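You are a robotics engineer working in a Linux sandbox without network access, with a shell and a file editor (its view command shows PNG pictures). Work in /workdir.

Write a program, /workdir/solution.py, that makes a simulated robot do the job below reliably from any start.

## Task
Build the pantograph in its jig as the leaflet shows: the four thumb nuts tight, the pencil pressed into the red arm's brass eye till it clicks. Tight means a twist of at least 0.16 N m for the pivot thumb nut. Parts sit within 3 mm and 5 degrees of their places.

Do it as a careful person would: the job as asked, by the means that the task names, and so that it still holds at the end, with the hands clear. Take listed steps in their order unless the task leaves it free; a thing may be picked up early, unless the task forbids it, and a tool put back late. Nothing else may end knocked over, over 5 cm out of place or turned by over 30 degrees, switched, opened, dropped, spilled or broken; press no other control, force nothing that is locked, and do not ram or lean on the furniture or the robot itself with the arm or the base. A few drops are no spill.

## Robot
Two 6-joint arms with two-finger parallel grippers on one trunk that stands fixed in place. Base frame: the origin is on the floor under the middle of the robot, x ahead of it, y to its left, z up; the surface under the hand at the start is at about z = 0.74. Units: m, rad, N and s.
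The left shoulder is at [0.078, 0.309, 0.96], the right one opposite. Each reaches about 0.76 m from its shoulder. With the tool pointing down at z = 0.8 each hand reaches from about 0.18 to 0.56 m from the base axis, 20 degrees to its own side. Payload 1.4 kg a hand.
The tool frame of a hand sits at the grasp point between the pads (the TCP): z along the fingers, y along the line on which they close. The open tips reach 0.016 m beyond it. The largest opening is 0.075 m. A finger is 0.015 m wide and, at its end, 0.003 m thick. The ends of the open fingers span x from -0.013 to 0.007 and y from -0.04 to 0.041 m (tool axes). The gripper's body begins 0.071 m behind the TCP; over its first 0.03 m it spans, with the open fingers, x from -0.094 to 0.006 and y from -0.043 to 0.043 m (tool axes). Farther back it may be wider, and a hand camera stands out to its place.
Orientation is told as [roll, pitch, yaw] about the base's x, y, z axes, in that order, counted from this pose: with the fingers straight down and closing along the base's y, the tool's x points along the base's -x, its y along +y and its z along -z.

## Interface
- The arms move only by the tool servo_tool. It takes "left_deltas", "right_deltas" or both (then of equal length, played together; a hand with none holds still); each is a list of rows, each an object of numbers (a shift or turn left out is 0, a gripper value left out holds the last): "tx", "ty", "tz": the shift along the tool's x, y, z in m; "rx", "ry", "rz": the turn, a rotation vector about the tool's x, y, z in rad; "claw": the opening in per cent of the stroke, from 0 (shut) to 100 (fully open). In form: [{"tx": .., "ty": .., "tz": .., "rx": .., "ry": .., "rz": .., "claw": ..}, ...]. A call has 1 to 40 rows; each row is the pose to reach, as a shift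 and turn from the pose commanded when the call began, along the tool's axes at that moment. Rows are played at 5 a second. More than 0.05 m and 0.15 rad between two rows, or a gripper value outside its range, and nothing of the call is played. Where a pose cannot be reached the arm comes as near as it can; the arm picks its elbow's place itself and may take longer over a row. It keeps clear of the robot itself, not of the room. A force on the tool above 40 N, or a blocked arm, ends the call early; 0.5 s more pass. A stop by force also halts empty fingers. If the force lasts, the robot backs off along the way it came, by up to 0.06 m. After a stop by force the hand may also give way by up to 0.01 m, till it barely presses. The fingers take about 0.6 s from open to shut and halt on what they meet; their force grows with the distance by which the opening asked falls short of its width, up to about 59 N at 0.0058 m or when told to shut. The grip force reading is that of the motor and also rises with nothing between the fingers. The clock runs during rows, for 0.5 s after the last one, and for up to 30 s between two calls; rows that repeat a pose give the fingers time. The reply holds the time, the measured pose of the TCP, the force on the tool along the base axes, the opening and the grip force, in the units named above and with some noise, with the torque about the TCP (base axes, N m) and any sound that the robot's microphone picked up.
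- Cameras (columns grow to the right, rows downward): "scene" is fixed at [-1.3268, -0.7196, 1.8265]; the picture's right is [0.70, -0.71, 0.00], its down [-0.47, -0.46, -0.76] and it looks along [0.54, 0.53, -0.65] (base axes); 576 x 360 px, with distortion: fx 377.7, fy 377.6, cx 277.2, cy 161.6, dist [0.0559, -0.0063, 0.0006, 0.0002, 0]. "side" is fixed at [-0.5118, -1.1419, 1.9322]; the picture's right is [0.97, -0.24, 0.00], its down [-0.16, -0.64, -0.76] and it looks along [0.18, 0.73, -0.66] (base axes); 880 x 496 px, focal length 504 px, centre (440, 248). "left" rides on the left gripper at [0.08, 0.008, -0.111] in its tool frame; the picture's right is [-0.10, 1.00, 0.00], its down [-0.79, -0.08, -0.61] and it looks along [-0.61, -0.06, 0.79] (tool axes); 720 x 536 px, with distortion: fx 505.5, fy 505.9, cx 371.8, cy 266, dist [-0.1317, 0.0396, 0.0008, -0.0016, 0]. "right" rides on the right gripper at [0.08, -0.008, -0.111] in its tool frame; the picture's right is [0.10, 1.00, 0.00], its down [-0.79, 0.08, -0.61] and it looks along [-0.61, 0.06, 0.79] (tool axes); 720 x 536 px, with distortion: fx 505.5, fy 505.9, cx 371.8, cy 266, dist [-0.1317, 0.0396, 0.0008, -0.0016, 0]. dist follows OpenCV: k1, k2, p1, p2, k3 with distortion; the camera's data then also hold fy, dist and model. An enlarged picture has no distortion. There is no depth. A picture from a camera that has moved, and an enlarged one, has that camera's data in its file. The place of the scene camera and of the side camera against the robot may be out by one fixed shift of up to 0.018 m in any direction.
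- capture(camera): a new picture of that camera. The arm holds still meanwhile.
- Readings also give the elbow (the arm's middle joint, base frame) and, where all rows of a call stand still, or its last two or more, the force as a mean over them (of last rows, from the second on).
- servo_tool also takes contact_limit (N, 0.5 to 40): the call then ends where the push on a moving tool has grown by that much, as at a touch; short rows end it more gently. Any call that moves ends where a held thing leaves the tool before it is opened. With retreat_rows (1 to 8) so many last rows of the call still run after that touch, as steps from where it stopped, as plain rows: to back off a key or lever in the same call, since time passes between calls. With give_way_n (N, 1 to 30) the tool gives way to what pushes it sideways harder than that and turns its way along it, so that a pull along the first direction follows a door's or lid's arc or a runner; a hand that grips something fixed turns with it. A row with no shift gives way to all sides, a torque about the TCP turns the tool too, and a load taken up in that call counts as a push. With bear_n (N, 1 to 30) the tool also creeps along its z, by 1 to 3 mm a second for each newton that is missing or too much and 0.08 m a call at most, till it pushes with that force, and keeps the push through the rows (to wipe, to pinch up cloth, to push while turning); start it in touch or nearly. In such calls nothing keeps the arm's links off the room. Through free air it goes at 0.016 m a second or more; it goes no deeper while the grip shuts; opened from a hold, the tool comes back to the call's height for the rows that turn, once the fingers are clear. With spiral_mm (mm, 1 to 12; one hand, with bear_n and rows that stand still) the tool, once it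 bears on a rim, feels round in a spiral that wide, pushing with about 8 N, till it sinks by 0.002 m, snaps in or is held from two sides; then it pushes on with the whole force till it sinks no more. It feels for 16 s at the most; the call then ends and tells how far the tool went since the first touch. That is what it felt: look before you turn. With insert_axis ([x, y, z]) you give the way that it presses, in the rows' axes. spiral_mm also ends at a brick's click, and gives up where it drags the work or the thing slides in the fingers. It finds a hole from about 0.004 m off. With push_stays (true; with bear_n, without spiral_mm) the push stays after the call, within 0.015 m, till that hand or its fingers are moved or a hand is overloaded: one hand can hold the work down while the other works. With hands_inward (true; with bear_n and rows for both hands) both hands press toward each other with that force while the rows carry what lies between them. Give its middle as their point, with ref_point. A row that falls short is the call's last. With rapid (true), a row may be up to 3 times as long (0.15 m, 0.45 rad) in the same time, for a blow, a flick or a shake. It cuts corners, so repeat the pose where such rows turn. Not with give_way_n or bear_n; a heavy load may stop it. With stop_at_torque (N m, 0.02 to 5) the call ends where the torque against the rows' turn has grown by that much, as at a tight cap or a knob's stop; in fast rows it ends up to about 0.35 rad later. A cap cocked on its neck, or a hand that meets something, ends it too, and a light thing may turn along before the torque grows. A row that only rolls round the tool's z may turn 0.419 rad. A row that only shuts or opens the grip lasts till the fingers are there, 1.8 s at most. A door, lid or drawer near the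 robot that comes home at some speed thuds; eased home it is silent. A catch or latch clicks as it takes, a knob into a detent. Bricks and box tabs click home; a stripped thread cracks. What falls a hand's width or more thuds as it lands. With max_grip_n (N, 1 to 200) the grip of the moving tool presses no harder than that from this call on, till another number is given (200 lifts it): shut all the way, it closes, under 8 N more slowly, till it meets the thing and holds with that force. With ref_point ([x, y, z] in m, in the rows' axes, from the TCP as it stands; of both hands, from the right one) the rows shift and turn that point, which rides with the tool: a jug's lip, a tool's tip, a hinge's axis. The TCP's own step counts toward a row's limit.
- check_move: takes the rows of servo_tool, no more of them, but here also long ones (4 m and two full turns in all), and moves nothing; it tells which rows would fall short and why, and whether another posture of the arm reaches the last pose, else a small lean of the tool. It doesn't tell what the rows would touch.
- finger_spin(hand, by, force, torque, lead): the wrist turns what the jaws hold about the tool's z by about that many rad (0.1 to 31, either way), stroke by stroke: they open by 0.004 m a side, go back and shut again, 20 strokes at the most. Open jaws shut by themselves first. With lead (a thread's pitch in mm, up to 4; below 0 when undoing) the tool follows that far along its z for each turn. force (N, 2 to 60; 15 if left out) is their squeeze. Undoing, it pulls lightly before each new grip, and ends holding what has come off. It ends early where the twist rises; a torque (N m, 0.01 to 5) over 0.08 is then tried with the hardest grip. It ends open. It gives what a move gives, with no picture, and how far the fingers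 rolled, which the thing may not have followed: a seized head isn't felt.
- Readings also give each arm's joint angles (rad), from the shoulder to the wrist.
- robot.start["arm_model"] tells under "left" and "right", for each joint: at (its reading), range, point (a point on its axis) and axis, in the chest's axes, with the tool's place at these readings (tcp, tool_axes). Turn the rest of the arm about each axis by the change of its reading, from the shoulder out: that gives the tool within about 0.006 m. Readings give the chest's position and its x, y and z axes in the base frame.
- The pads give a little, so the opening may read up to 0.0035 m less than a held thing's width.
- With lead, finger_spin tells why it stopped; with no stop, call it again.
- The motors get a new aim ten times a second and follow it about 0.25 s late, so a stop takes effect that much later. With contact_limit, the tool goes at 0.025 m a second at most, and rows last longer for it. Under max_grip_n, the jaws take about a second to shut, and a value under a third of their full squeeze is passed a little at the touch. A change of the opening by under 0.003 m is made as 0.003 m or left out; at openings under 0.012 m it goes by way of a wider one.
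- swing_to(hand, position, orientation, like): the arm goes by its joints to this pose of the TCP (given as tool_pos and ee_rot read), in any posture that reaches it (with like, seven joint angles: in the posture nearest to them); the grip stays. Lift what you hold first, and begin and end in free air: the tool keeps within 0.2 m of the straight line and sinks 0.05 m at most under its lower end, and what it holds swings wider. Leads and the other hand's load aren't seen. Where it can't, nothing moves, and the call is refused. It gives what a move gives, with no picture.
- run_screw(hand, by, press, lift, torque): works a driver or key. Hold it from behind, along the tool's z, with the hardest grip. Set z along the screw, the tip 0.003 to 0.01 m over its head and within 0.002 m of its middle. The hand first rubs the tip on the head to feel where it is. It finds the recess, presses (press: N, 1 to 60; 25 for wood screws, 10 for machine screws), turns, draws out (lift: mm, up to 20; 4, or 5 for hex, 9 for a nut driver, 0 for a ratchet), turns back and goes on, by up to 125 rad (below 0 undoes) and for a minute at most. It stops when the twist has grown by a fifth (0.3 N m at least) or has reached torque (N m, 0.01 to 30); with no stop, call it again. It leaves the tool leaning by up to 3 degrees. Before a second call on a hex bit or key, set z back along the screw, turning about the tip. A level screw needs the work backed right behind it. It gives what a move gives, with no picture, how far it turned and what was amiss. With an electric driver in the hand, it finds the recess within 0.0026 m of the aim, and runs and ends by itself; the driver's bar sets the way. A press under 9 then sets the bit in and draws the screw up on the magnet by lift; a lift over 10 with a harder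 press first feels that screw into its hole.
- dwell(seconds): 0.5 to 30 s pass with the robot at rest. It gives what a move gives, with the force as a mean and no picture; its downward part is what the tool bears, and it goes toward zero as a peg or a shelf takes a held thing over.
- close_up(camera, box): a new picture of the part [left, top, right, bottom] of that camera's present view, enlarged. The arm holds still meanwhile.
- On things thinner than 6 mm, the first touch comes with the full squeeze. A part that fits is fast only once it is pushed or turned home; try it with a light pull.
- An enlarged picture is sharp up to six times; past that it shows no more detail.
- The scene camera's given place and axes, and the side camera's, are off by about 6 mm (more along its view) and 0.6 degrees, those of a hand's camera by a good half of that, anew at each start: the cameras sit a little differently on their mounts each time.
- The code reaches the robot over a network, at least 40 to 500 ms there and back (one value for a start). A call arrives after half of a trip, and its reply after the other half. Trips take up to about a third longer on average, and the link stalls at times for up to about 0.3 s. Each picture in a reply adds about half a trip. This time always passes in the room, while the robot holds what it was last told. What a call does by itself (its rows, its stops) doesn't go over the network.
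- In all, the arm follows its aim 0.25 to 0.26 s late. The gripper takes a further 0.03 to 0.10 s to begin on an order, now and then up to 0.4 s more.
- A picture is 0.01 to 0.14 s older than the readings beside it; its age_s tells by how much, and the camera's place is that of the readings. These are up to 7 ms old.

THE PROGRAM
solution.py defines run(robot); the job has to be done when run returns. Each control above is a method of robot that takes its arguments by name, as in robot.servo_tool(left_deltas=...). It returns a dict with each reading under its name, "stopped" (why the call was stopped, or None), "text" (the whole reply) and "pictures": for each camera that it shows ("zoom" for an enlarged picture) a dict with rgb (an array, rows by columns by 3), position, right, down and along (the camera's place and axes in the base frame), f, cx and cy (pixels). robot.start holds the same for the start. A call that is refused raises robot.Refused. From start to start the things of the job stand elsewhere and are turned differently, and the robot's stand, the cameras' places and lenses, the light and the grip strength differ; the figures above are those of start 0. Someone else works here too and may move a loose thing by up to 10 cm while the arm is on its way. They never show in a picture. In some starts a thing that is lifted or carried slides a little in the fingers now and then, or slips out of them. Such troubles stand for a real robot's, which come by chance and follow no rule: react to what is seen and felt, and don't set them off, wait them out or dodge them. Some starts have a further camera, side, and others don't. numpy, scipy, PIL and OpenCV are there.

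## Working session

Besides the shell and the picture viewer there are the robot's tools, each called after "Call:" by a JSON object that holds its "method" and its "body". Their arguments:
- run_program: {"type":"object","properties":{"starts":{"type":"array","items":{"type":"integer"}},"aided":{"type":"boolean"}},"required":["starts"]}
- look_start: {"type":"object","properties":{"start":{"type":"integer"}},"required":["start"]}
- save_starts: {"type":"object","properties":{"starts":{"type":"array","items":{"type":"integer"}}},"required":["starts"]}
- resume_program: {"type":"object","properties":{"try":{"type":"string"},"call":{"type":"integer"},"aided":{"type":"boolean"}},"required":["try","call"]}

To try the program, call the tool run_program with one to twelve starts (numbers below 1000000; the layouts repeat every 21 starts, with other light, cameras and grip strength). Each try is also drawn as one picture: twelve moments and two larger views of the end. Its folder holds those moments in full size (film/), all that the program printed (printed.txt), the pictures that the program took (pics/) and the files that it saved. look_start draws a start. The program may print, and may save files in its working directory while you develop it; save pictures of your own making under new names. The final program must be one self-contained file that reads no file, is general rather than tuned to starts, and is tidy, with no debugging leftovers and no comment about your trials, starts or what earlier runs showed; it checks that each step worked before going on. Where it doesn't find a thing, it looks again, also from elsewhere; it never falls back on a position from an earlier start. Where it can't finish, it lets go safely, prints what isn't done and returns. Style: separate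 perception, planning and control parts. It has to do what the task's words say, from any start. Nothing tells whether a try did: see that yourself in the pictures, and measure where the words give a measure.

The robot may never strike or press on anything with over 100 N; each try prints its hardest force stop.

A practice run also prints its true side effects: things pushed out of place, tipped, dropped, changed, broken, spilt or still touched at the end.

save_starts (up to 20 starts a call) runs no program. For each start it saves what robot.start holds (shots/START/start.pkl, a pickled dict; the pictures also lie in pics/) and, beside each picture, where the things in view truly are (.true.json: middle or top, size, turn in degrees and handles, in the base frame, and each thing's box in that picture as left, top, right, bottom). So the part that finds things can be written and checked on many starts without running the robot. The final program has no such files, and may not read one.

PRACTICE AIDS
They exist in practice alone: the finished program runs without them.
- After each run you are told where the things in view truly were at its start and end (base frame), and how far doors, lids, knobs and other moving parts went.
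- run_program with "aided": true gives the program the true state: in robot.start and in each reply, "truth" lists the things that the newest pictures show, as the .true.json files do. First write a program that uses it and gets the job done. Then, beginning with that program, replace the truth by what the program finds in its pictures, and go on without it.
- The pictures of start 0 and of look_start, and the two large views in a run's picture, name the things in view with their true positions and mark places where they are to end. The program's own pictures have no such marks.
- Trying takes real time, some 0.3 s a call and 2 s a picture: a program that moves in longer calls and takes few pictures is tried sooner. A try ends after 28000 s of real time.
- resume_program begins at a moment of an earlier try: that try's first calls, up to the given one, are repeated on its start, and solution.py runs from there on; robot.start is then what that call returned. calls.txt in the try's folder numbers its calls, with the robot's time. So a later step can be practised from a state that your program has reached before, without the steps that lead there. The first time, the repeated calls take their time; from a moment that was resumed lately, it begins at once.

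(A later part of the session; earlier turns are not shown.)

```bash
cd /workdir; cat src/50_scene.py src/45_calibration.py src/60_terrain.py
```

```text
# ----------------------------------------------------------------------------
# Perception: the scene as it is known, kept up to date from the hand cameras
# ----------------------------------------------------------------------------

class Thing:
    def __init__(self, kind, T, score=1.0):
        self.kind, self.pose, self.score = kind, T, score
        self.seat, self.misses = None, 0

    @property
    def shape(self):
        return SHAPES[self.kind]

    @property
    def solids(self):
        return self.shape.at(self.pose)

    @property
    def middle(self):
        return self.solids[0].middle

    def matches(self, finding):
        apart = apply(inv(self.pose), apply(finding.pose, self.shape.solids[0].middle)) - self.shape.solids[0].middle
        return finding.kind == self.kind and norm(apart * ((0.1, 1, 1) if self.kind in BARS else 1)) < 0.016


def pixel_doubt(picture, T, covariance, points):
    """How far, in pixels, the visible points of a body may lie from where they are expected."""
    at = picture.project(apply(T, points))
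    J = np.stack([picture.project(apply(T @ from_twist(d * 1e-5), points)) - at for d in np.eye(6)], -1) / 1e-5
    variance = np.einsum("nak,kl,nal->n", J, covariance, J)[picture.shows(at)]
    return float(np.sqrt(np.percentile(variance, 80))) if len(variance) else 0.0


class Scene:
    GRID = np.stack(np.meshgrid(np.arange(-0.348, 0.65, 0.004), np.arange(-0.748, 0.95, 0.004), -JIG_THICKNESS,
                                indexing="ij"), -1)[:, :, 0]

    def __init__(self):
        self.jig = None
        self.things = []
        self.table_colours = {}
        self.seen_table, self.seen_white = np.zeros((2, *self.GRID.shape[:2]), bool)

    def loose(self, *kinds):
        return sorted((thing for thing in self.things if thing.kind in kinds and thing.seat is None),
                      key=lambda thing: -thing.score)

    def seated(self, seat):
        return next((thing for thing in self.things if thing.seat == seat), None)

    def on_board(self, point):
        place = apply(inv(self.jig), point)[:2]
        return bool((BOARD[0, :2] < place).all() and (place < BOARD[2, :2]).all())

    def fixtures(self):
        """The jig, its prop, and the rails under the arms that lie on their rest."""
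        solids = SHAPES["board"].at(self.jig @ pose(BOARD.mean(0))) + SHAPES["prop"].at(self.jig @ PROP)
        for thing in self.loose(*BARS):
            if not self.on_board(thing.middle):
                solids += [SHAPES["rail"].solids[0].at(thing.pose @ pose(X * x)) for x in (-0.045, 0.045)]
        return solids

    def paper(self):
        """The cells of the table that the leaflet covers."""
        covered = self.seen_white & ~self.seen_table & (self.GRID[..., 0] > BOARD[2, 0] + 0.02)
        covered = cv2.morphologyEx(covered.astype(np.uint8), cv2.MORPH_CLOSE, np.ones((15, 15), np.uint8))
        return cv2.morphologyEx(covered * ~self.seen_table, cv2.MORPH_OPEN, np.ones((13, 13), np.uint8)) > 0

    def view(self, arm, data):
        """A picture from where the camera truly is, with the gripper masked."""
        arm.calibration.drift(arm.q)
        picture, tool = Picture(data, arm.calibration.camera(arm.q, arm.slack)), arm.pose
        if arm.held:
            arm.held.pose = tool @ arm.hold
        return picture.without([solid.at(tool) for solid in fingers(arm.opening) + [RAIL]], picture.f[0] / 100)

    def materials(self, arm, picture):
        colour = table_colour(picture) if picture.dist.any() or arm.name not in self.table_colours else None
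        if colour is not None:
            self.table_colours[arm.name] = colour
        return Materials(picture, self.table_colours.get(arm.name, USUAL_TABLE))

    def locate_hand(self, arm, picture):
        """Corrects the arm's calibration, and the picture's pose, by the jig's edges."""
        calibration, found = arm.calibration, None
        edges = jig_edges([thing.seat for thing in self.things])
        if self.jig is None:
            found = detect_jig(picture)
            if found is None:
                return False
            self.jig = pose([*found.pose[:2, 3], TABLE + JIG_THICKNESS], rz(heading(found.pose[:, 0])))
        H = calibration.sensitivity(arm.q, arm.slack, self.jig)
        covariance = calibration.doubt(H) + spread(0.0001, 0.0003)
        reach, guess = 2.5 * pixel_doubt(picture, self.jig, covariance, edges.point), self.jig
        if found or calibration.last_fix is None or reach > picture.f[0] / 12:
            found = found or detect_jig(picture)
            if found is None:
                return False
            reach, guess = 4, found.pose
        hiding = [solid for thing in self.things for solid in thing.solids] + SHAPES["prop"].at(self.jig @ PROP)
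        fit = fit_edges([(picture.without(hiding, picture.f[0] / 120), lambda eye: edges)], guess, covariance,
                        narrowing(max(reach, picture.f[0] / 80)), self.jig)
        if fit.support < 0.6 or fit.count < 25:
            return False
        calibration.learn(H, covariance, to_twist(inv(self.jig) @ fit.pose), fit.information)
        calibration.last_fix = fit
        picture.pose = self.jig @ inv(fit.pose) @ picture.pose
        return True

    def floor_at(self, picture, pixel):
        """The height and the material of what a small thing at a pixel would stand on."""
        point = picture.on_level(pixel, self.jig[2, 3] + 0.004)[0]
        place = apply(inv(self.jig), point)[:2]
        if self.on_board(point):
            return self.jig[2, 3], "wood"
        return TABLE, "table" if (WORK_AREA[0] < place).all() and (place < WORK_AREA[1]).all() else None

    def search(self, arm, picture, kinds):
        """Takes in the things of some kinds that a picture shows, and returns them. Drops those that have gone."""
        materials = self.materials(arm, picture)
        board, prop = self.fixtures()[:2]
        known = [solid for thing in self.things if thing.seat or thing is arm.held or thing.kind in BARS
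                 for solid in thing.solids]
        found = find_things(picture.without(blockers=[board]), materials, lambda pixel: self.floor_at(picture, pixel),
                            kinds, known + [prop])
        found, seen = [self.sunk(picture, finding) for finding in found], []
        for thing in self.loose(*kinds):
            if thing is not arm.held and not any(map(thing.matches, found)) and self.has_gone(thing, picture, materials):
                self.things.remove(thing)
        for finding in found:
            distance = norm(finding.pose[:3, 3] - picture.eye)
            score = finding.score - 0.3 * distance
            if distance > 0.5:
                continue
            known = next((thing for thing in self.things if thing.matches(finding)), None)
            if known is None:
                known = Thing(finding.kind, finding.pose, score)
                self.things.append(known)
            if known.seat is None and known is not arm.held and score > known.score - 0.03:
                known.pose, known.score = finding.pose, score
                seen.append(known)
        pixels = picture.project(apply(self.jig, self.GRID))
        shown = picture.shows(pixels)
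        self.seen_table |= shown & (picture.sample(materials["table"], pixels) > 0.9)
        self.seen_white |= shown & (picture.sample(materials["white"], pixels) > 0.6)
        return seen

    def sunk(self, picture, finding):
        """A post that seems to stand over a socket stands lower, with its foot in it or, if square to it, its block."""
        if finding.kind not in POSTS or finding.pose[2, 2] < 0.9:
            return finding
        middle = apply(finding.pose, SHAPES[finding.kind].solids[0].middle)
        square_on = abs(wrap(heading((inv(self.jig) @ finding.pose)[:, 0]), np.pi / 2)) < 0.1
        point = picture.on_level(picture.project(middle), middle[2] - (0.016 if square_on else 0.008))[0]
        sockets = apply(self.jig, [SEAT[seat] for seat in POST_SEATS])
        if abs(sockets - point)[:, :2].max(1).min() > 0.007:
            return finding
        return finding._replace(pose=shifted(finding.pose, point - middle))

    def has_gone(self, thing, picture, materials):
        others = [solid for other in self.things if other is not thing for solid in other.solids]
        if picture.without(blockers=others).sees(apply(thing.pose, thing.shape.skin)).mean() < 0.8:
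            return False
        reach = int(0.005 * picture.scale(thing.middle))
        return match_outline(picture, materials, thing.shape, thing.pose, reach).cover < 0.3

    def measure(self, picture, materials, thing):
        """Fits a loose thing near where it is known, as this camera sees it. None if it is hidden."""
        others = [solid for other in self.things if other is not thing for solid in other.solids]
        picture, scale = picture.without(blockers=others + self.fixtures()[:1]), picture.scale(thing.middle)
        if picture.sees(apply(thing.pose, thing.shape.skin)).mean() < (0.1 if thing.kind in BARS else 0.35):
            return None
        if thing.kind in BARS:
            return refine(picture, thing.shape, thing.pose, 0.005 * scale, 0.01, rise=0.002)
        match = match_outline(picture, materials, thing.shape, thing.pose, int(0.012 * scale), firmness=2)
        return max((refine(picture, thing.shape, T, 0.002 * scale, 0.04, 0.003, 0.002) for T in (match.pose, thing.pose)),
                   key=lambda fit: fit.merit)

    def doubt(self, thing):
        """A thing that is missed again and again is dropped."""
        thing.score, thing.misses = thing.score - 0.15, thing.misses + 1
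        if thing.score < 0.25 and thing in self.things:
            self.things.remove(thing)

    def measure_seated(self, picture, thing, place):
        """Fits a thing in its place, at the height at which it fits best."""
        others = [solid for other in self.things if other is not thing and other.seat for solid in other.solids]
        picture = picture.without(blockers=others + self.fixtures()[:1])
        scale, fits = picture.scale(place[:3, 3]), []
        for rise in (0, 0.003, 0.006, 0.009, 0.014):
            T = shifted(place, Z * rise)
            slant = 0.01 if thing.kind in BARS else 0.03
            covariance = in_own_axes(T, (0.0007, 0.0007, 0.002), slant, thing.shape.middle)
            fits.append(fit_edges([(picture, thing.shape.edges)], T, covariance,
                                  narrowing(max(0.0025 * scale, 5), 3 * thing.shape.roughness * scale)))
        return max(fits, key=lambda fit: fit.support * min(fit.count, 30))


def tool_picture(arm, data):
    """A picture in the tool's frame."""
    calibration = arm.calibration
    return Picture(data, calibration.mount @ from_twist(calibration.x[Calibration.CAMERA])).without([RAIL])


def locate_fingers(arm, pictures):
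    """Corrects the camera's mount by the fingers' edges in pairs of a picture and the opening."""
    views = [(tool_picture(arm, data), lambda eye, edges=finger_edges(opening): edges) for data, opening in pictures]
    H = np.zeros((6, 36))
    H[:, Calibration.CAMERA] = -adjoint(views[0][0].pose)
    covariance = arm.calibration.doubt(H) + spread(0.0001, 0.0003)
    fit = fit_edges(views, np.eye(4), covariance, (24, 16, 12, 8, 5, 3, 2, 2), noise=0.8)
    if fit.support > 0.6:
        arm.calibration.learn(H, covariance, to_twist(fit.pose), fit.information)
    return fit.support > 0.6


def locate_held(arm, data):
    """Fits the held thing's pose in the tool's frame. It can slide and swing between the pads, and a round one can roll."""
    shape, hold, grasp = arm.held.shape, arm.hold, arm.grasp
    pads = fingers(grasp.width + 0.0008)
    picture = tool_picture(arm, data).without(pads if arm.held.kind in POSTS else (), 4, pads)
    pad = apply(hold, grasp.point)
    across = hold[:3, 0] if arm.held.kind in BARS else unit(np.cross(Y, pad - picture.eye))
    scale = picture.scale(hold[:3, 3])

    def fit_from(slide, swing, shift, turn):
        covariance = in_own_axes(hold, (shift, 0.0004, shift), (0.008, turn, 0.008), grasp.point)
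        covariance[5, 5] += (0.12 * grasp.round * (len(symmetries_of(arm.held.kind)) == 4)) ** 2
        guess = shifted(turned(hold, Y * swing, pad), across * slide)
        return fit_edges([(picture, shape.edges)], guess, covariance, narrowing(0.004 * scale, 3 * shape.roughness * scale), hold)

    near = fit_from(0, 0, 0.0015, 0.05)
    swings = (0,) if near.support > 0.7 else (0, -0.2, 0.2, -0.4, 0.4)
    far = max((fit_from(slide, swing, 0.004, 0.2) for slide in np.linspace(-0.01, 0.01, 5) for swing in swings),
              key=lambda fit: fit.merit)
    return far if far.merit > 1.1 * near.merit and far.support > min(0.78, near.support + 0.22) else near
# ----------------------------------------------------------------------------
# Perception: where a hand truly is. A Kalman filter learns from the pictures how each
# arm differs from its readings.
# ----------------------------------------------------------------------------

PLAY = np.array([3.7, 1, 1, 1, 2, 1.4]) / 1000
WORK_POINT = np.array([0.42, 0, 0.8])


class Calibration:
    """Joint offsets, flex under weight, gear play, base and camera poses, and a local remainder."""
    OFFSET, FLEX, SLACK, BASE, CAMERA, LOCAL = (slice(6 * k, 6 * k + 6) for k in range(6))
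    LOCAL_SPREAD = spread(0.0015, 0.0025)

    def __init__(self, chain, mount):
        self.chain, self.mount = chain, mount
        self.x = np.zeros(36)
        self.x[self.FLEX] = np.array([0, 0.6, 0.3, 3, 3, 0]) / 1000
        self.x[self.SLACK] = np.array([3.7, 0.9, 0, 0, 2, 1.4]) / 1000
        self.P = np.diag(np.r_[15, 25, 25, 55, 40, 55, 0.1, 0.6, 1.5, 4, 4, 0.1, 0.8, 0.5, 0.5, 0.7, 0.7, 0.5,
                               40, 40, 8, 7, 7, 50, 3, 3, 3, 6, 6, 6, np.zeros(6)] ** 2) / 1e6
        self.P[self.LOCAL, self.LOCAL] = self.LOCAL_SPREAD
        self.last = self.last_fix = None

    def base(self, x):
        return pose(WORK_POINT) @ from_twist(x[self.BASE]) @ pose(-WORK_POINT)

    def tool(self, q, slack, x=None, weight=None):
        x = self.x if x is None else x
        weight = self.chain.weight(q) if weight is None else weight
        T = self.base(x) @ self.chain.tool(q + x[self.OFFSET] + x[self.FLEX] * weight + x[self.SLACK] * slack)
        return pose(T[:3, 3] + x[self.LOCAL][:3], rot(x[self.LOCAL][3:]) @ T[:3, :3])

    def camera(self, q, slack, x=None, weight=None):
        x = self.x if x is None else x
        return self.tool(q, slack, x, weight) @ self.mount @ from_twist(x[self.CAMERA])

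    def motors(self, T):
        """The readings at which the tool stands at T, with the gear play centred; T may hold many poses."""
        x, T = self.x, np.array(T)
        T[..., :3, 3] -= x[self.LOCAL][:3]
        T[..., :3, :3] = rot(-x[self.LOCAL][3:]) @ T[..., :3, :3]
        q = self.chain.joints(inv(self.base(x)) @ T) - x[self.OFFSET]
        if q.ndim > 1:
            return q - x[self.FLEX] * (0, 10, 5.5, 0.4, 0, 0)
        return q - x[self.FLEX] * self.chain.weight(q - x[self.FLEX] * self.chain.weight(q))

    def drift(self, q):
        """Forgets the local remainder by as much as the hand has moved."""
        T = self.chain.tool(q)
        step = to_twist(inv(T if self.last is None else self.last) @ T)
        keep = np.exp(-0.03 - (norm(step[:3]) + 0.15 * norm(step[3:])) / 0.4)
        self.last = T
        scale = np.ones(36)
        scale[self.LOCAL] = keep
        self.x, self.P = self.x * scale, self.P * np.outer(scale, scale)
        self.P[self.LOCAL, self.LOCAL] += (1 - keep ** 2) * self.LOCAL_SPREAD

    def sensitivity(self, q, slack, body):
        """How a body's apparent pose, in its own axes, changes with each parameter."""
        weight = self.chain.weight(q)
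        seen = inv(self.camera(q, slack, self.x, weight)) @ body
        columns = [inv(body) @ self.camera(q, slack, self.x + 1e-6 * d, weight) @ seen for d in np.eye(36)]
        return -1e6 * np.array([(T[0, 3], T[1, 3], T[2, 3], T[2, 1], T[0, 2], T[1, 0]) for T in columns]).T

    def doubt(self, H):
        return H @ self.P @ H.T

    def learn(self, H, covariance, miss, information):
        """Takes in a fit that was made with the prior covariance and ended miss away from the prior."""
        stiffness = np.linalg.inv(covariance)
        gain = self.P @ H.T @ stiffness
        self.x = self.x + gain @ miss
        self.P = self.P - gain @ (covariance - np.linalg.inv(stiffness + information)) @ gain.T
        self.P = (self.P + self.P.T) / 2

    def observe(self, H, miss, noise):
        gain = self.P @ H.T @ np.linalg.inv(self.doubt(H) + noise)
        self.x, self.P = self.x + gain @ miss, self.P - gain @ H @ self.P
        self.P = (self.P + self.P.T) / 2

# ----------------------------------------------------------------------------
# Planning: the room that the hand has over the table
# ----------------------------------------------------------------------------

MARGINS = (0.001, 0.003, 0.006, 0.012, 0.02)


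FINGER_SKINS = [skin(solid, spacing) for solid, spacing in zip(FINGER_SOLIDS[1], (0.004, 0.009))]
BODY_SKIN = np.vstack([skin(PALM, 0.013), skin(WRIST, 0.025), skin(CAMERA_BODY, 0.009)])


def hand_points(opening):
    """Points on the fingertips, and on the rest of the hand."""
    tips, roots = (np.vstack([(points + Y * opening / 2) * (1, side, 1) for side in (-1, 1)]) for points in FINGER_SKINS)
    return tips, np.vstack([roots, BODY_SKIN])


class Terrain:
    """The height of all that stands on the table, also widened by each of the margins."""
    CELL = 0.002
    ORIGIN = np.array([-0.35, -0.75])
    SIZE = (500, 850)

    def __init__(self, scene, without=None):
        self.to_jig = inv(scene.jig)
        self.height = np.full(self.SIZE, TABLE, np.float32)
        self.height[:, int((WORK_AREA[1, 1] - self.ORIGIN[1]) / self.CELL):] = TABLE + CLUTTER_HEIGHT
        paper = cv2.resize(scene.paper().astype(np.uint8), self.SIZE[::-1], interpolation=cv2.INTER_NEAREST)
        self.height = np.maximum(self.height, TABLE + np.minimum(cv2.distanceTransform(paper, cv2.DIST_L2, 3) * 0.006, 0.3))
        for solid in scene.fixtures() + [s for thing in scene.things if thing is not without for s in thing.solids]:
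            outline = cv2.convexHull((self.cells(solid.corners)[:, ::-1] * 8).round().astype(np.int32))
            mask = cv2.fillConvexPoly(np.zeros(self.SIZE, np.uint8), outline, 1, shift=3) > 0
            self.height[mask] = np.maximum(self.height[mask], solid.corners[:, 2].max())
        self.widened = np.stack([cv2.dilate(self.height, cv2.getStructuringElement(
            cv2.MORPH_ELLIPSE, (2 * int(margin / self.CELL) + 1,) * 2)).ravel() for margin in MARGINS], 1)

    def cells(self, points):
        return (points @ self.to_jig[:2, :3].T + self.to_jig[:2, 3] - self.ORIGIN) / self.CELL

    def over(self, points):
        """How high points are over the terrain, for each margin."""
        cells = np.clip(self.cells(points) + 0.5, 0, np.subtract(self.SIZE, 1)).astype(int)
        return points[..., 2:] - self.widened[cells[..., 0] * self.SIZE[1] + cells[..., 1]]

    def rested(self, shape, T):
        """T, raised out of what it lies on."""
        points = apply(T, shape.skin)
        sunk = -self.over(points[points[:, 2] < points[:, 2].min() + 0.002])[:, 0]
        return shifted(T, Z * sunk[sunk < 0.006].max(initial=0))

    def crowding(self, tools, opening):
        """The cost of the hand's nearness to things at many poses; infinite where it would touch."""
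        tips, body = hand_points(opening)
        costs = []
        for batch in np.array_split(tools, len(tools) // 200 + 1):
            tip_room, body_room = (self.over(np.einsum("nab,pb->npa", batch[:, :3, :3], points) + batch[:, None, :3, 3]).min(1)
                                   for points in (tips, body))
            costs.append((tip_room[:, :4] < (0.0005, 0.001, 0.0015, 0.002)) @ (1e6, 1.5, 0.6, 0.2)
                         + (body_room[:, 1:] < (0.002, 0.005, 0.008, 0.012)) @ (1e6, 2.0, 0.6, 0.2))
        costs = np.concatenate(costs)
        return np.where(costs < 1e5, costs, np.inf)
```

```bash
cd /workdir; cat src/85_skills.py src/90_job.py
```

```text
# ----------------------------------------------------------------------------
# Control: fitting the parts
# ----------------------------------------------------------------------------

ASIDE = np.array([(0, 0), (0, 0), (2, 0), (-2, 0), (0, 1.3), (0, -1.3), (0, 0), (3.5, 0), (-3.5, 0),
                  (1.5, 1.3), (-1.5, -1.3), (1.5, -1.3), (-1.5, 1.3), (0, 0)]) / 1000
THREAD_LENGTH = 0.006
THREAD_PITCH = 0.001
MOST_TURNS = 10
TURNING_GRIP = 40
TIGHT = 0.22
HARDEST_PUSH = 31


def aside(arm):
    """Shifts to try round an aim; widest along the camera's line of sight, where it measures worst."""
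    ahead = unit((arm.pose @ arm.calibration.mount)[:3, 2] * (1, 1, 0))
    return ASIDE @ [ahead, np.cross(Z, ahead)]


class Fitter(Worker):
    def plug(self, arm, seat):
        """Dips one corner of a square peg into its socket, pushes it into the socket's corner, and rights it."""
        block, terrain = arm.held.shape.pieces[0], Terrain(self.scene, arm.held)
        inward = np.sign(apply(inv(seat), arm.chain.shoulder)[:2])
        for corner in 2 * ((1, 1), (-1, -1), (1, -1), (-1, 1)):
            low = block.centre + block.half * (*inward * corner, -1)
            toward = unit(seat[:3, :3] @ (*inward * corner, 0))
            depth = self.scene.jig[2, 3] - apply(seat, low)[2]
            tilted = turned(seat, np.cross(Z, toward) * 0.0012 / block.half[0], apply(seat, low))
            over = shifted(tilted, Z * (depth - 0.002) - toward * 0.004)
            if not (can_hold(arm, terrain, seat) and can_hold(arm, terrain, over)):
                continue
            arm.move(shifted(over, Z * 0.016) @ inv(arm.hold))
            self.check_hold(arm)
            drop = arm.poise(over, low, np.array([0.8, 0.8, 1, 30, 30, 10]) / 1000, 0.006)
            arm.work([(None, -Z * 3, 2), (shifted(over, toward * 0.004), toward * 4 - Z * 2.5, 4), (None, toward * 4 - Z * 2.5, 2),
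                      (shifted(seat, Z * (depth - 0.006)), toward * 2 - Z * 3, 7), (seat, -Z * 5, 3)], low, drop + 0.001)
            off = apply(inv(seat) @ arm.load, low) - low
            if off[2] + abs(off[:2]).max() < 0.0035:
                return
            arm.rise(0.022, 0.004)
        raise Trouble(f"the {arm.held.kind} does not go into its socket")

    def thread(self, arm, goal, studs):
        """Lowers the holes of an arm, or of a nut, over their studs."""
        is_nut = arm.held.kind == "thumb nut"
        tips = apply(self.scene.jig, [SEAT[stud] + Z * (SEATED + STUD_TOP) for stud in studs[-2:]])
        over = shifted(goal, Z * (tips[0, 2] - goal[2, 3]))
        holes = apply(inv(over), tips)
        within = np.array([0.5, 0.5, 1, 15, 15, 50 if is_nut else 6]) / 1000
        for shift in aside(arm) * (1 if is_nut else 0.7):
            arm.move(shifted(over, Z * 0.012) @ inv(arm.hold))
            self.check_hold(arm)
            drop = arm.poise(shifted(over, shift), holes.mean(0), within)
            arm.work([(None, -Z * 3, 3)] * is_nut, holes.mean(0), drop + 0.003)
            if not is_nut:
                arm.move(shifted(over, shift - Z * 0.011) @ inv(arm.hold), 0.003)
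            if (apply(arm.load, holes) - tips)[:, 2].max() < (-0.004 if is_nut else -0.006):
                break
            arm.rise(0.022, 0.004)
        else:
            raise Trouble(f"the {arm.held.kind} does not go over its studs")
        if not is_nut:
            arm.work([(goal, 0 * Z, 5), (goal, -Z * 2, 2)], holes.mean(0))

    def tighten(self, nut, place):
        """Turns a nut down its thread, stroke by stroke, till its twist stops three strokes in a row."""
        middle = apply(place, Z * WHEEL)
        plan = plan_strokes(self.scene, self.arms, nut, middle)
        if plan is None:
            raise Trouble("no hand can turn the nut")
        arm, pad = plan.arm, pad_point(plan.lean, WHEEL_DEPTH)
        yaws = np.linspace(plan.first, plan.last, int((plan.first - plan.last) / 0.2) + 2)

        def tools(rise):
            return [pad_tool(middle + Z * rise, plan.lean, yaw, WHEEL_DEPTH) for yaw in yaws]

        def route(rise):
            return [arm.calibration.motors(tool) for tool in tools(rise)]

        self.travel(arm, route(HOVER)[-1], NUT_OPENING)
        for part in np.array_split(route(0.025)[::-1], 2):
            arm.run(part)
            self.look(arm)
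        height, way_in, stops = nut.pose[2, 3] - place[2, 3], [], 0
        for turns in np.arange(0, MOST_TURNS, (plan.first - plan.last) / (2 * np.pi)):
            rise = max(height - turns * THREAD_PITCH, 0.0015)
            arm.run(way_in + [route(rise + k)[0] for k in (0.004, 0.002, 0)], NUT_OPENING, fingers_first=True, rapid=True)
            self.straddle(arm, tools(rise)[0], pad)
            stroke = route(rise)
            stops = stops + 1 if self.twist(arm, stroke[1:], pad) else 0
            if arm.opening < NUT_WIDTH / 2:
                self.scene.doubt(nut)
            if not arm.spans(NUT_WIDTH):
                raise Trouble(f"the fingers closed to {arm.opening:.4f} m on the nut")
            if stops == 3:
                arm.grip(NUT_OPENING)
                arm.rise(HOVER)
                return arm
            way_in = route(rise + 0.004)[np.linalg.norm(stroke - arm.q, axis=1).argmin():0:-1]
        raise Trouble("the nut does not come tight")

    @staticmethod
    def straddle(arm, tool, pad):
        """Settles the open fingers beside a nut, and comes anew from above if one of them has caught on it."""
        within = GRASP_WITHIN * (1.7, 1.7, 1.5, 2, 2, 4)
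        for _ in range(3):
            if arm.miss(tool, pad)[2] > -0.008 and arm.settle(tool, within, pad, tries=4) < 2.5:
                return
            arm.rise(0.015, 0.005)
            arm.run(arm.lowering(arm.poise(tool, pad, within, 0.015), pad))
        raise Trouble("the fingers do not get round the nut")

    @staticmethod
    def twist(arm, stroke, pad):
        """Grips and turns, pressing lightly. Tells whether the twist of a tight nut ended the stroke."""
        try:
            arm.run(stroke, 0, [-2 * Z] * len(stroke), pad, fingers_first=True, rapid=True,
                    max_grip_n=TURNING_GRIP, stop_at_torque=TIGHT)
        except Stop as stop:
            if "torque" not in str(stop):
                raise
            return True
        return False

    def enter_eye(self, arm, goal):
        """Puts the pencil's tip through the red arm's eye, and lowers it onto its collar."""
        eye = shifted(goal, Z * COLLAR)
        for shift in aside(arm):
            arm.move(shifted(eye, Z * 0.012) @ inv(arm.hold))
            self.check_hold(arm)
            drop = arm.poise(shifted(eye, 1.5 * shift), 0 * Z, np.array([0.8, 0.8, 1, 20, 20, 80]) / 1000)
            arm.work([(None, -Z, 2)], 0 * Z, drop + 0.006)
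            if arm.load[2, 3] < eye[2, 3] - 0.005:
                arm.move(shifted(goal, Z * 0.003) @ inv(arm.hold), 0.004)
                if arm.load[2, 3] < goal[2, 3] + 0.012:
                    return
            arm.move(shifted(eye, Z * 0.012) @ inv(arm.hold), 0.004)
        raise Trouble("the pencil does not go into the eye")

    def press_home(self, arm, goal):
        """Presses the pencil ever harder till it clicks, and lets go of it. Tells whether it clicked."""
        arm.clicked = False
        for force in range(8, 52, 4):
            arm.work([(goal, -Z * (force - 4), 1), (goal, -Z * force, 3)], 0 * Z)
            if arm.clicked or arm.push > HARDEST_PUSH:
                break
        arm.work([(None, -Z * 2, 1)], 0 * Z)
        self.let_go(arm)
        return arm.clicked
# ----------------------------------------------------------------------------
# The job: the leaflet's steps, each one checked, and what is done when one goes wrong
# ----------------------------------------------------------------------------

MOST_FAILURES = 10
SEATED_WITHIN = 0.002


def kinds_for(step):
    return ("pencil in stand", "pencil") if step.kind == "pencil" else (step.kind,)


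class Job(Fitter):
    def __init__(self, robot):
        super().__init__(robot)
        self.setbacks = (Trouble, robot.Refused)
        self.ready, self.done, self.failures = False, set(), Counter()
        self.last_place = None

    def choose(self, step):
        """The loose part that is best taken for a step, and its first move, if it can be grasped."""
        def enough():
            return self.scene.loose(*kinds_for(step))

        if not enough() and self.last_place is not None:
            self.seek(kinds_like(step.kind), self.last_place, enough)
        if not enough():
            self.survey(self.arms, kinds_like(step.kind), enough)
        if not enough():
            raise Trouble(f"no {step.kind} is found")
        options = [(thing, plan_move(self.scene, self.arms, thing, self.scene.jig @ step.place)) for thing in enough()]
        thing, move = min(options, key=lambda option: (option[1].cost if option[1] else 2 * AWKWARD) - 12 * min(option[0].score, 0.7))
        if thing.kind not in BARS and (move is None or move.strain > AWKWARD):
            pinch = plan_pinch(self.scene, self.arms, thing)
            if pinch and (move is None or pinch.strain < move.strain):
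                move = pinch
        return thing, move

    def find(self, step):
        """Chooses a part, and makes sure by a close look that it lies where it is thought to."""
        checked = []
        for _ in range(8):
            thing, move = self.choose(step)
            self.last_place = thing.middle
            if thing in checked:
                return thing, move
            if move:
                checked += [thing] + self.inspect(move.arm, thing, thing.pose @ move.grasp.tool)
            else:
                checked += [thing] + self.inspect(self.nearest_arm(thing.middle), thing)
        raise Trouble(f"no {step.kind} is found")

    def fetch(self, step):
        """Brings a part over its place, by way of the jig where it has to be taken anew."""
        for _ in range(6):
            thing, move = self.find(step)
            drag = plan_drag(self.scene, self.arms, thing) if move is None or move.strain > AWKWARD + 3 else None
            if drag:
                self.drag(thing, drag)
                continue
            if move is None:
                self.scene.doubt(thing)
                break
            self.pick(thing, move)
            if move.goal is None:
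                self.set_down(move.arm)
                continue
            self.carry(move.arm, move.goal)
            if move.final:
                return move
            self.lay_down(move.arm, move.goal)
            self.let_go(move.arm)
        raise Trouble(f"the {step.kind} cannot be brought to its place")

    def height_in_place(self, arm, thing, step):
        """How far a thing stands above its place, or None if it is not seen there from any of three sides."""
        place = nearest_alike(thing.kind, self.scene.jig @ step.place, thing.pose)
        middle = apply(place, thing.shape.middle)
        for turn in (None, 0.4, -0.4):
            if turn is None:
                picture = self.look(arm)
            else:
                yaws = heading(middle - arm.chain.shoulder) + turn + np.linspace(-0.2, 0.2, 3)
                picture = self.go_and_look(arm, middle, 0.3 if thing.kind in BARS else 0.2, yaws, steepness=(0.5, 0.75))
            if picture is None:
                continue
            if thing.kind not in BARS:
                picture = self.look_closely(arm, picture, middle, 4300)
            fit = self.scene.measure_seated(picture, thing, place)
            off = apply(fit.pose, thing.shape.middle) - middle
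            if fit.support > 0.6 and fit.count > 20 and norm(off[:2]) < 0.003 and off[2] > -0.003:
                thing.pose = shifted(place, Z * off[2])
                return off[2]
        return None

    def confirm(self, arm, thing, step):
        """Makes sure by sight that a thing sits in its place. One that hangs part way down is pressed home."""
        height = self.height_in_place(arm, thing, step)
        if height is not None and SEATED_WITHIN < height < (np.inf if step.studs else 0.0065):
            holes = [apply(inv(thing.pose) @ self.scene.jig, SEAT[stud])[0] for stud in step.studs]
            for x in [hole - np.copysign(0.03, hole) for hole in holes] or [0]:
                arm = self.press(apply(thing.pose, (x, 0, thing.shape.corners[:, 2].max())))
            height = self.height_in_place(arm, thing, step)
        if height is None or height > SEATED_WITHIN + 0.001:
            thing.seat = None
            raise Trouble(f"the {thing.kind} does not sit in its place")
        thing.pose, thing.seat = shifted(thing.pose, -Z * height), step.name

    def perform(self, step):
        {"pencil": self.fit_pencil, "thumb nut": self.fit_nut, "joint": self.bed_down}.get(step.kind, self.fit_part)(step)
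        self.done.add(step.name)

    def place(self, step):
        """Puts a part in its place, unless it is there already. Tells the part, and a hand that is near it."""
        thing = self.scene.seated(step.name)
        if thing:
            return thing, self.nearest_arm(thing.middle)
        move = self.fetch(step)
        thing = move.arm.held
        if step.studs:
            self.thread(move.arm, move.goal, step.studs)
        else:
            self.plug(move.arm, move.goal)
        thing.seat = step.name
        self.let_go(move.arm)
        return thing, move.arm

    def fit_part(self, step):
        thing, arm = self.place(step)
        self.confirm(arm, thing, step)

    def fit_nut(self, step):
        """A nut is lifted again only if it is seen perched on the stud's tip, as it may have caught the thread."""
        nut, arm = self.place(step)
        height = self.height_in_place(arm, nut, step)
        if height is None:
            self.scene.doubt(nut)
        elif height > THREAD_LENGTH + 0.0035:
            nut.seat = None
            raise Trouble("the nut is not on its stud")
        arm = self.tighten(nut, self.scene.jig @ step.place)
        if not self.is_down(arm, nut, step) and not self.is_down(self.press_nut(nut), nut, step):
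            raise Trouble("the nut is not down on the arms")

    def is_down(self, arm, nut, step):
        height = self.height_in_place(arm, nut, step)
        return height is not None and height < SEATED_WITHIN + 0.0005

    def press_nut(self, nut):
        return self.press(apply(nut.pose, Z * NUT_HEIGHT))

    def fit_pencil(self, step):
        """A pencil that already stands in the eye is not lifted again, as the whole frame might come with it."""
        pencil = self.scene.seated(step.name)
        if pencil:
            move = plan_move(self.scene, self.arms, pencil, pencil.pose)
            if move is None:
                raise Trouble("no hand can press the pencil")
            self.take_hold(pencil, move)
        else:
            move = self.fetch(step)
            pencil = move.arm.held
            self.enter_eye(move.arm, move.goal)
        pencil.seat = step.name
        with self.frame_held_down(move.arm):
            clicked = self.press_home(move.arm, move.goal)
        if not clicked:
            self.confirm(move.arm, pencil, step)
            raise Trouble("the pencil does not click in")

    @contextlib.contextmanager
    def frame_held_down(self, busy):
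        """A push on the eye levers the frame up, so the left hand leans on the left joint while the right one is busy."""
        right, left = self.arms
        plan = plan_press(self.scene, [left], apply(self.scene.seated("left nut").pose, Z * NUT_HEIGHT))
        helping = busy is right and plan is not None
        if helping:
            self.lean_on(plan, 10)
        yield
        if helping:
            left.rise(HOVER)

    def bed_down(self, step):
        """Presses a joint into its socket, out of which the pencil's push may have levered it."""
        nut_step = next(other for other in NUT_STEPS if other.studs == step.studs)
        nut = self.scene.seated(nut_step.name)
        if not self.is_down(self.press_nut(nut), nut, nut_step):
            raise Trouble("the joint does not go down in its socket")

    def regroup(self, step):
        """After a setback: gets the hands empty and clear, and finds what has fallen."""
        for arm in self.arms:
            if not arm.parked:
                arm.troubles.append(arm.pose)
            if arm.held and arm.held.seat is None and arm.empty:
                self.recover_fallen(arm, step)
            else:
                self.release(arm)

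    def release(self, arm):
        if arm.held is None:
            if arm.pose[2, 3] < CRUISE:
                arm.rise(HOVER, opening=arm.opening + FINGER_ROOM, fingers_first=True)
        elif arm.held.seat or arm.empty:
            self.let_go(arm)
        else:
            self.set_down(arm)

    def recover_fallen(self, arm, step):
        thing, arm.held = arm.held, None
        self.scene.things.remove(thing)
        self.last_place = thing.middle * (1, 1, 0) + Z * TABLE
        arm.rise(0.03, opening=STROKE)
        near = norm(apply(self.scene.jig @ step.place, thing.shape.middle) - apply(thing.pose, thing.shape.middle)) < 0.06
        if near and self.height_in_place(arm, thing, step) is not None:
            thing.seat = step.name
            self.scene.things.append(thing)
            return
        count = len(self.scene.loose(thing.kind))
        self.seek(kinds_like(thing.kind), self.last_place, lambda: len(self.scene.loose(thing.kind)) > count)

    def set_down(self, arm):
        arm.rise(0.03, 0.008)
        goal = plan_set_down(self.scene, arm)
        if goal is None:
            goal = arm.taken_at
        self.carry(arm, goal)
        self.lay_down(arm, goal)
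        self.let_go(arm)

    def next_step(self):
        """The step of the leaflet's first unfinished picture that has failed least."""
        for group in LEAFLET:
            steps = [step for step in group if step.name not in self.done]
            if steps:
                return min(steps, key=lambda step: self.failures[step.name] // 2)
        return None

    def build(self):
        upset = None
        while (step := self.next_step()) and self.failures[step.name] < MOST_FAILURES:
            try:
                if upset:
                    self.regroup(upset)
                    upset = None
                if not self.ready:
                    self.prepare()
                    self.ready = True
                self.perform(step)
            except self.setbacks as setback:
                print(f"{step.name}: {setback}")
                self.failures[step.name] += 1
                upset = step

    def withdraw(self):
        for arm in self.arms:
            for action in (self.release, self.park):
                try:
                    action(arm)
                except self.setbacks as setback:
                    print(f"withdrawing the {arm.name} arm: {setback}")


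def run(robot):
    job = Job(robot)
    job.build()
    job.withdraw()
    undone = [step.name for group in LEAFLET for step in group if step.name not in job.done]
    print("Not done: " + ", ".join(undone) if undone else "The pantograph is built.")
```

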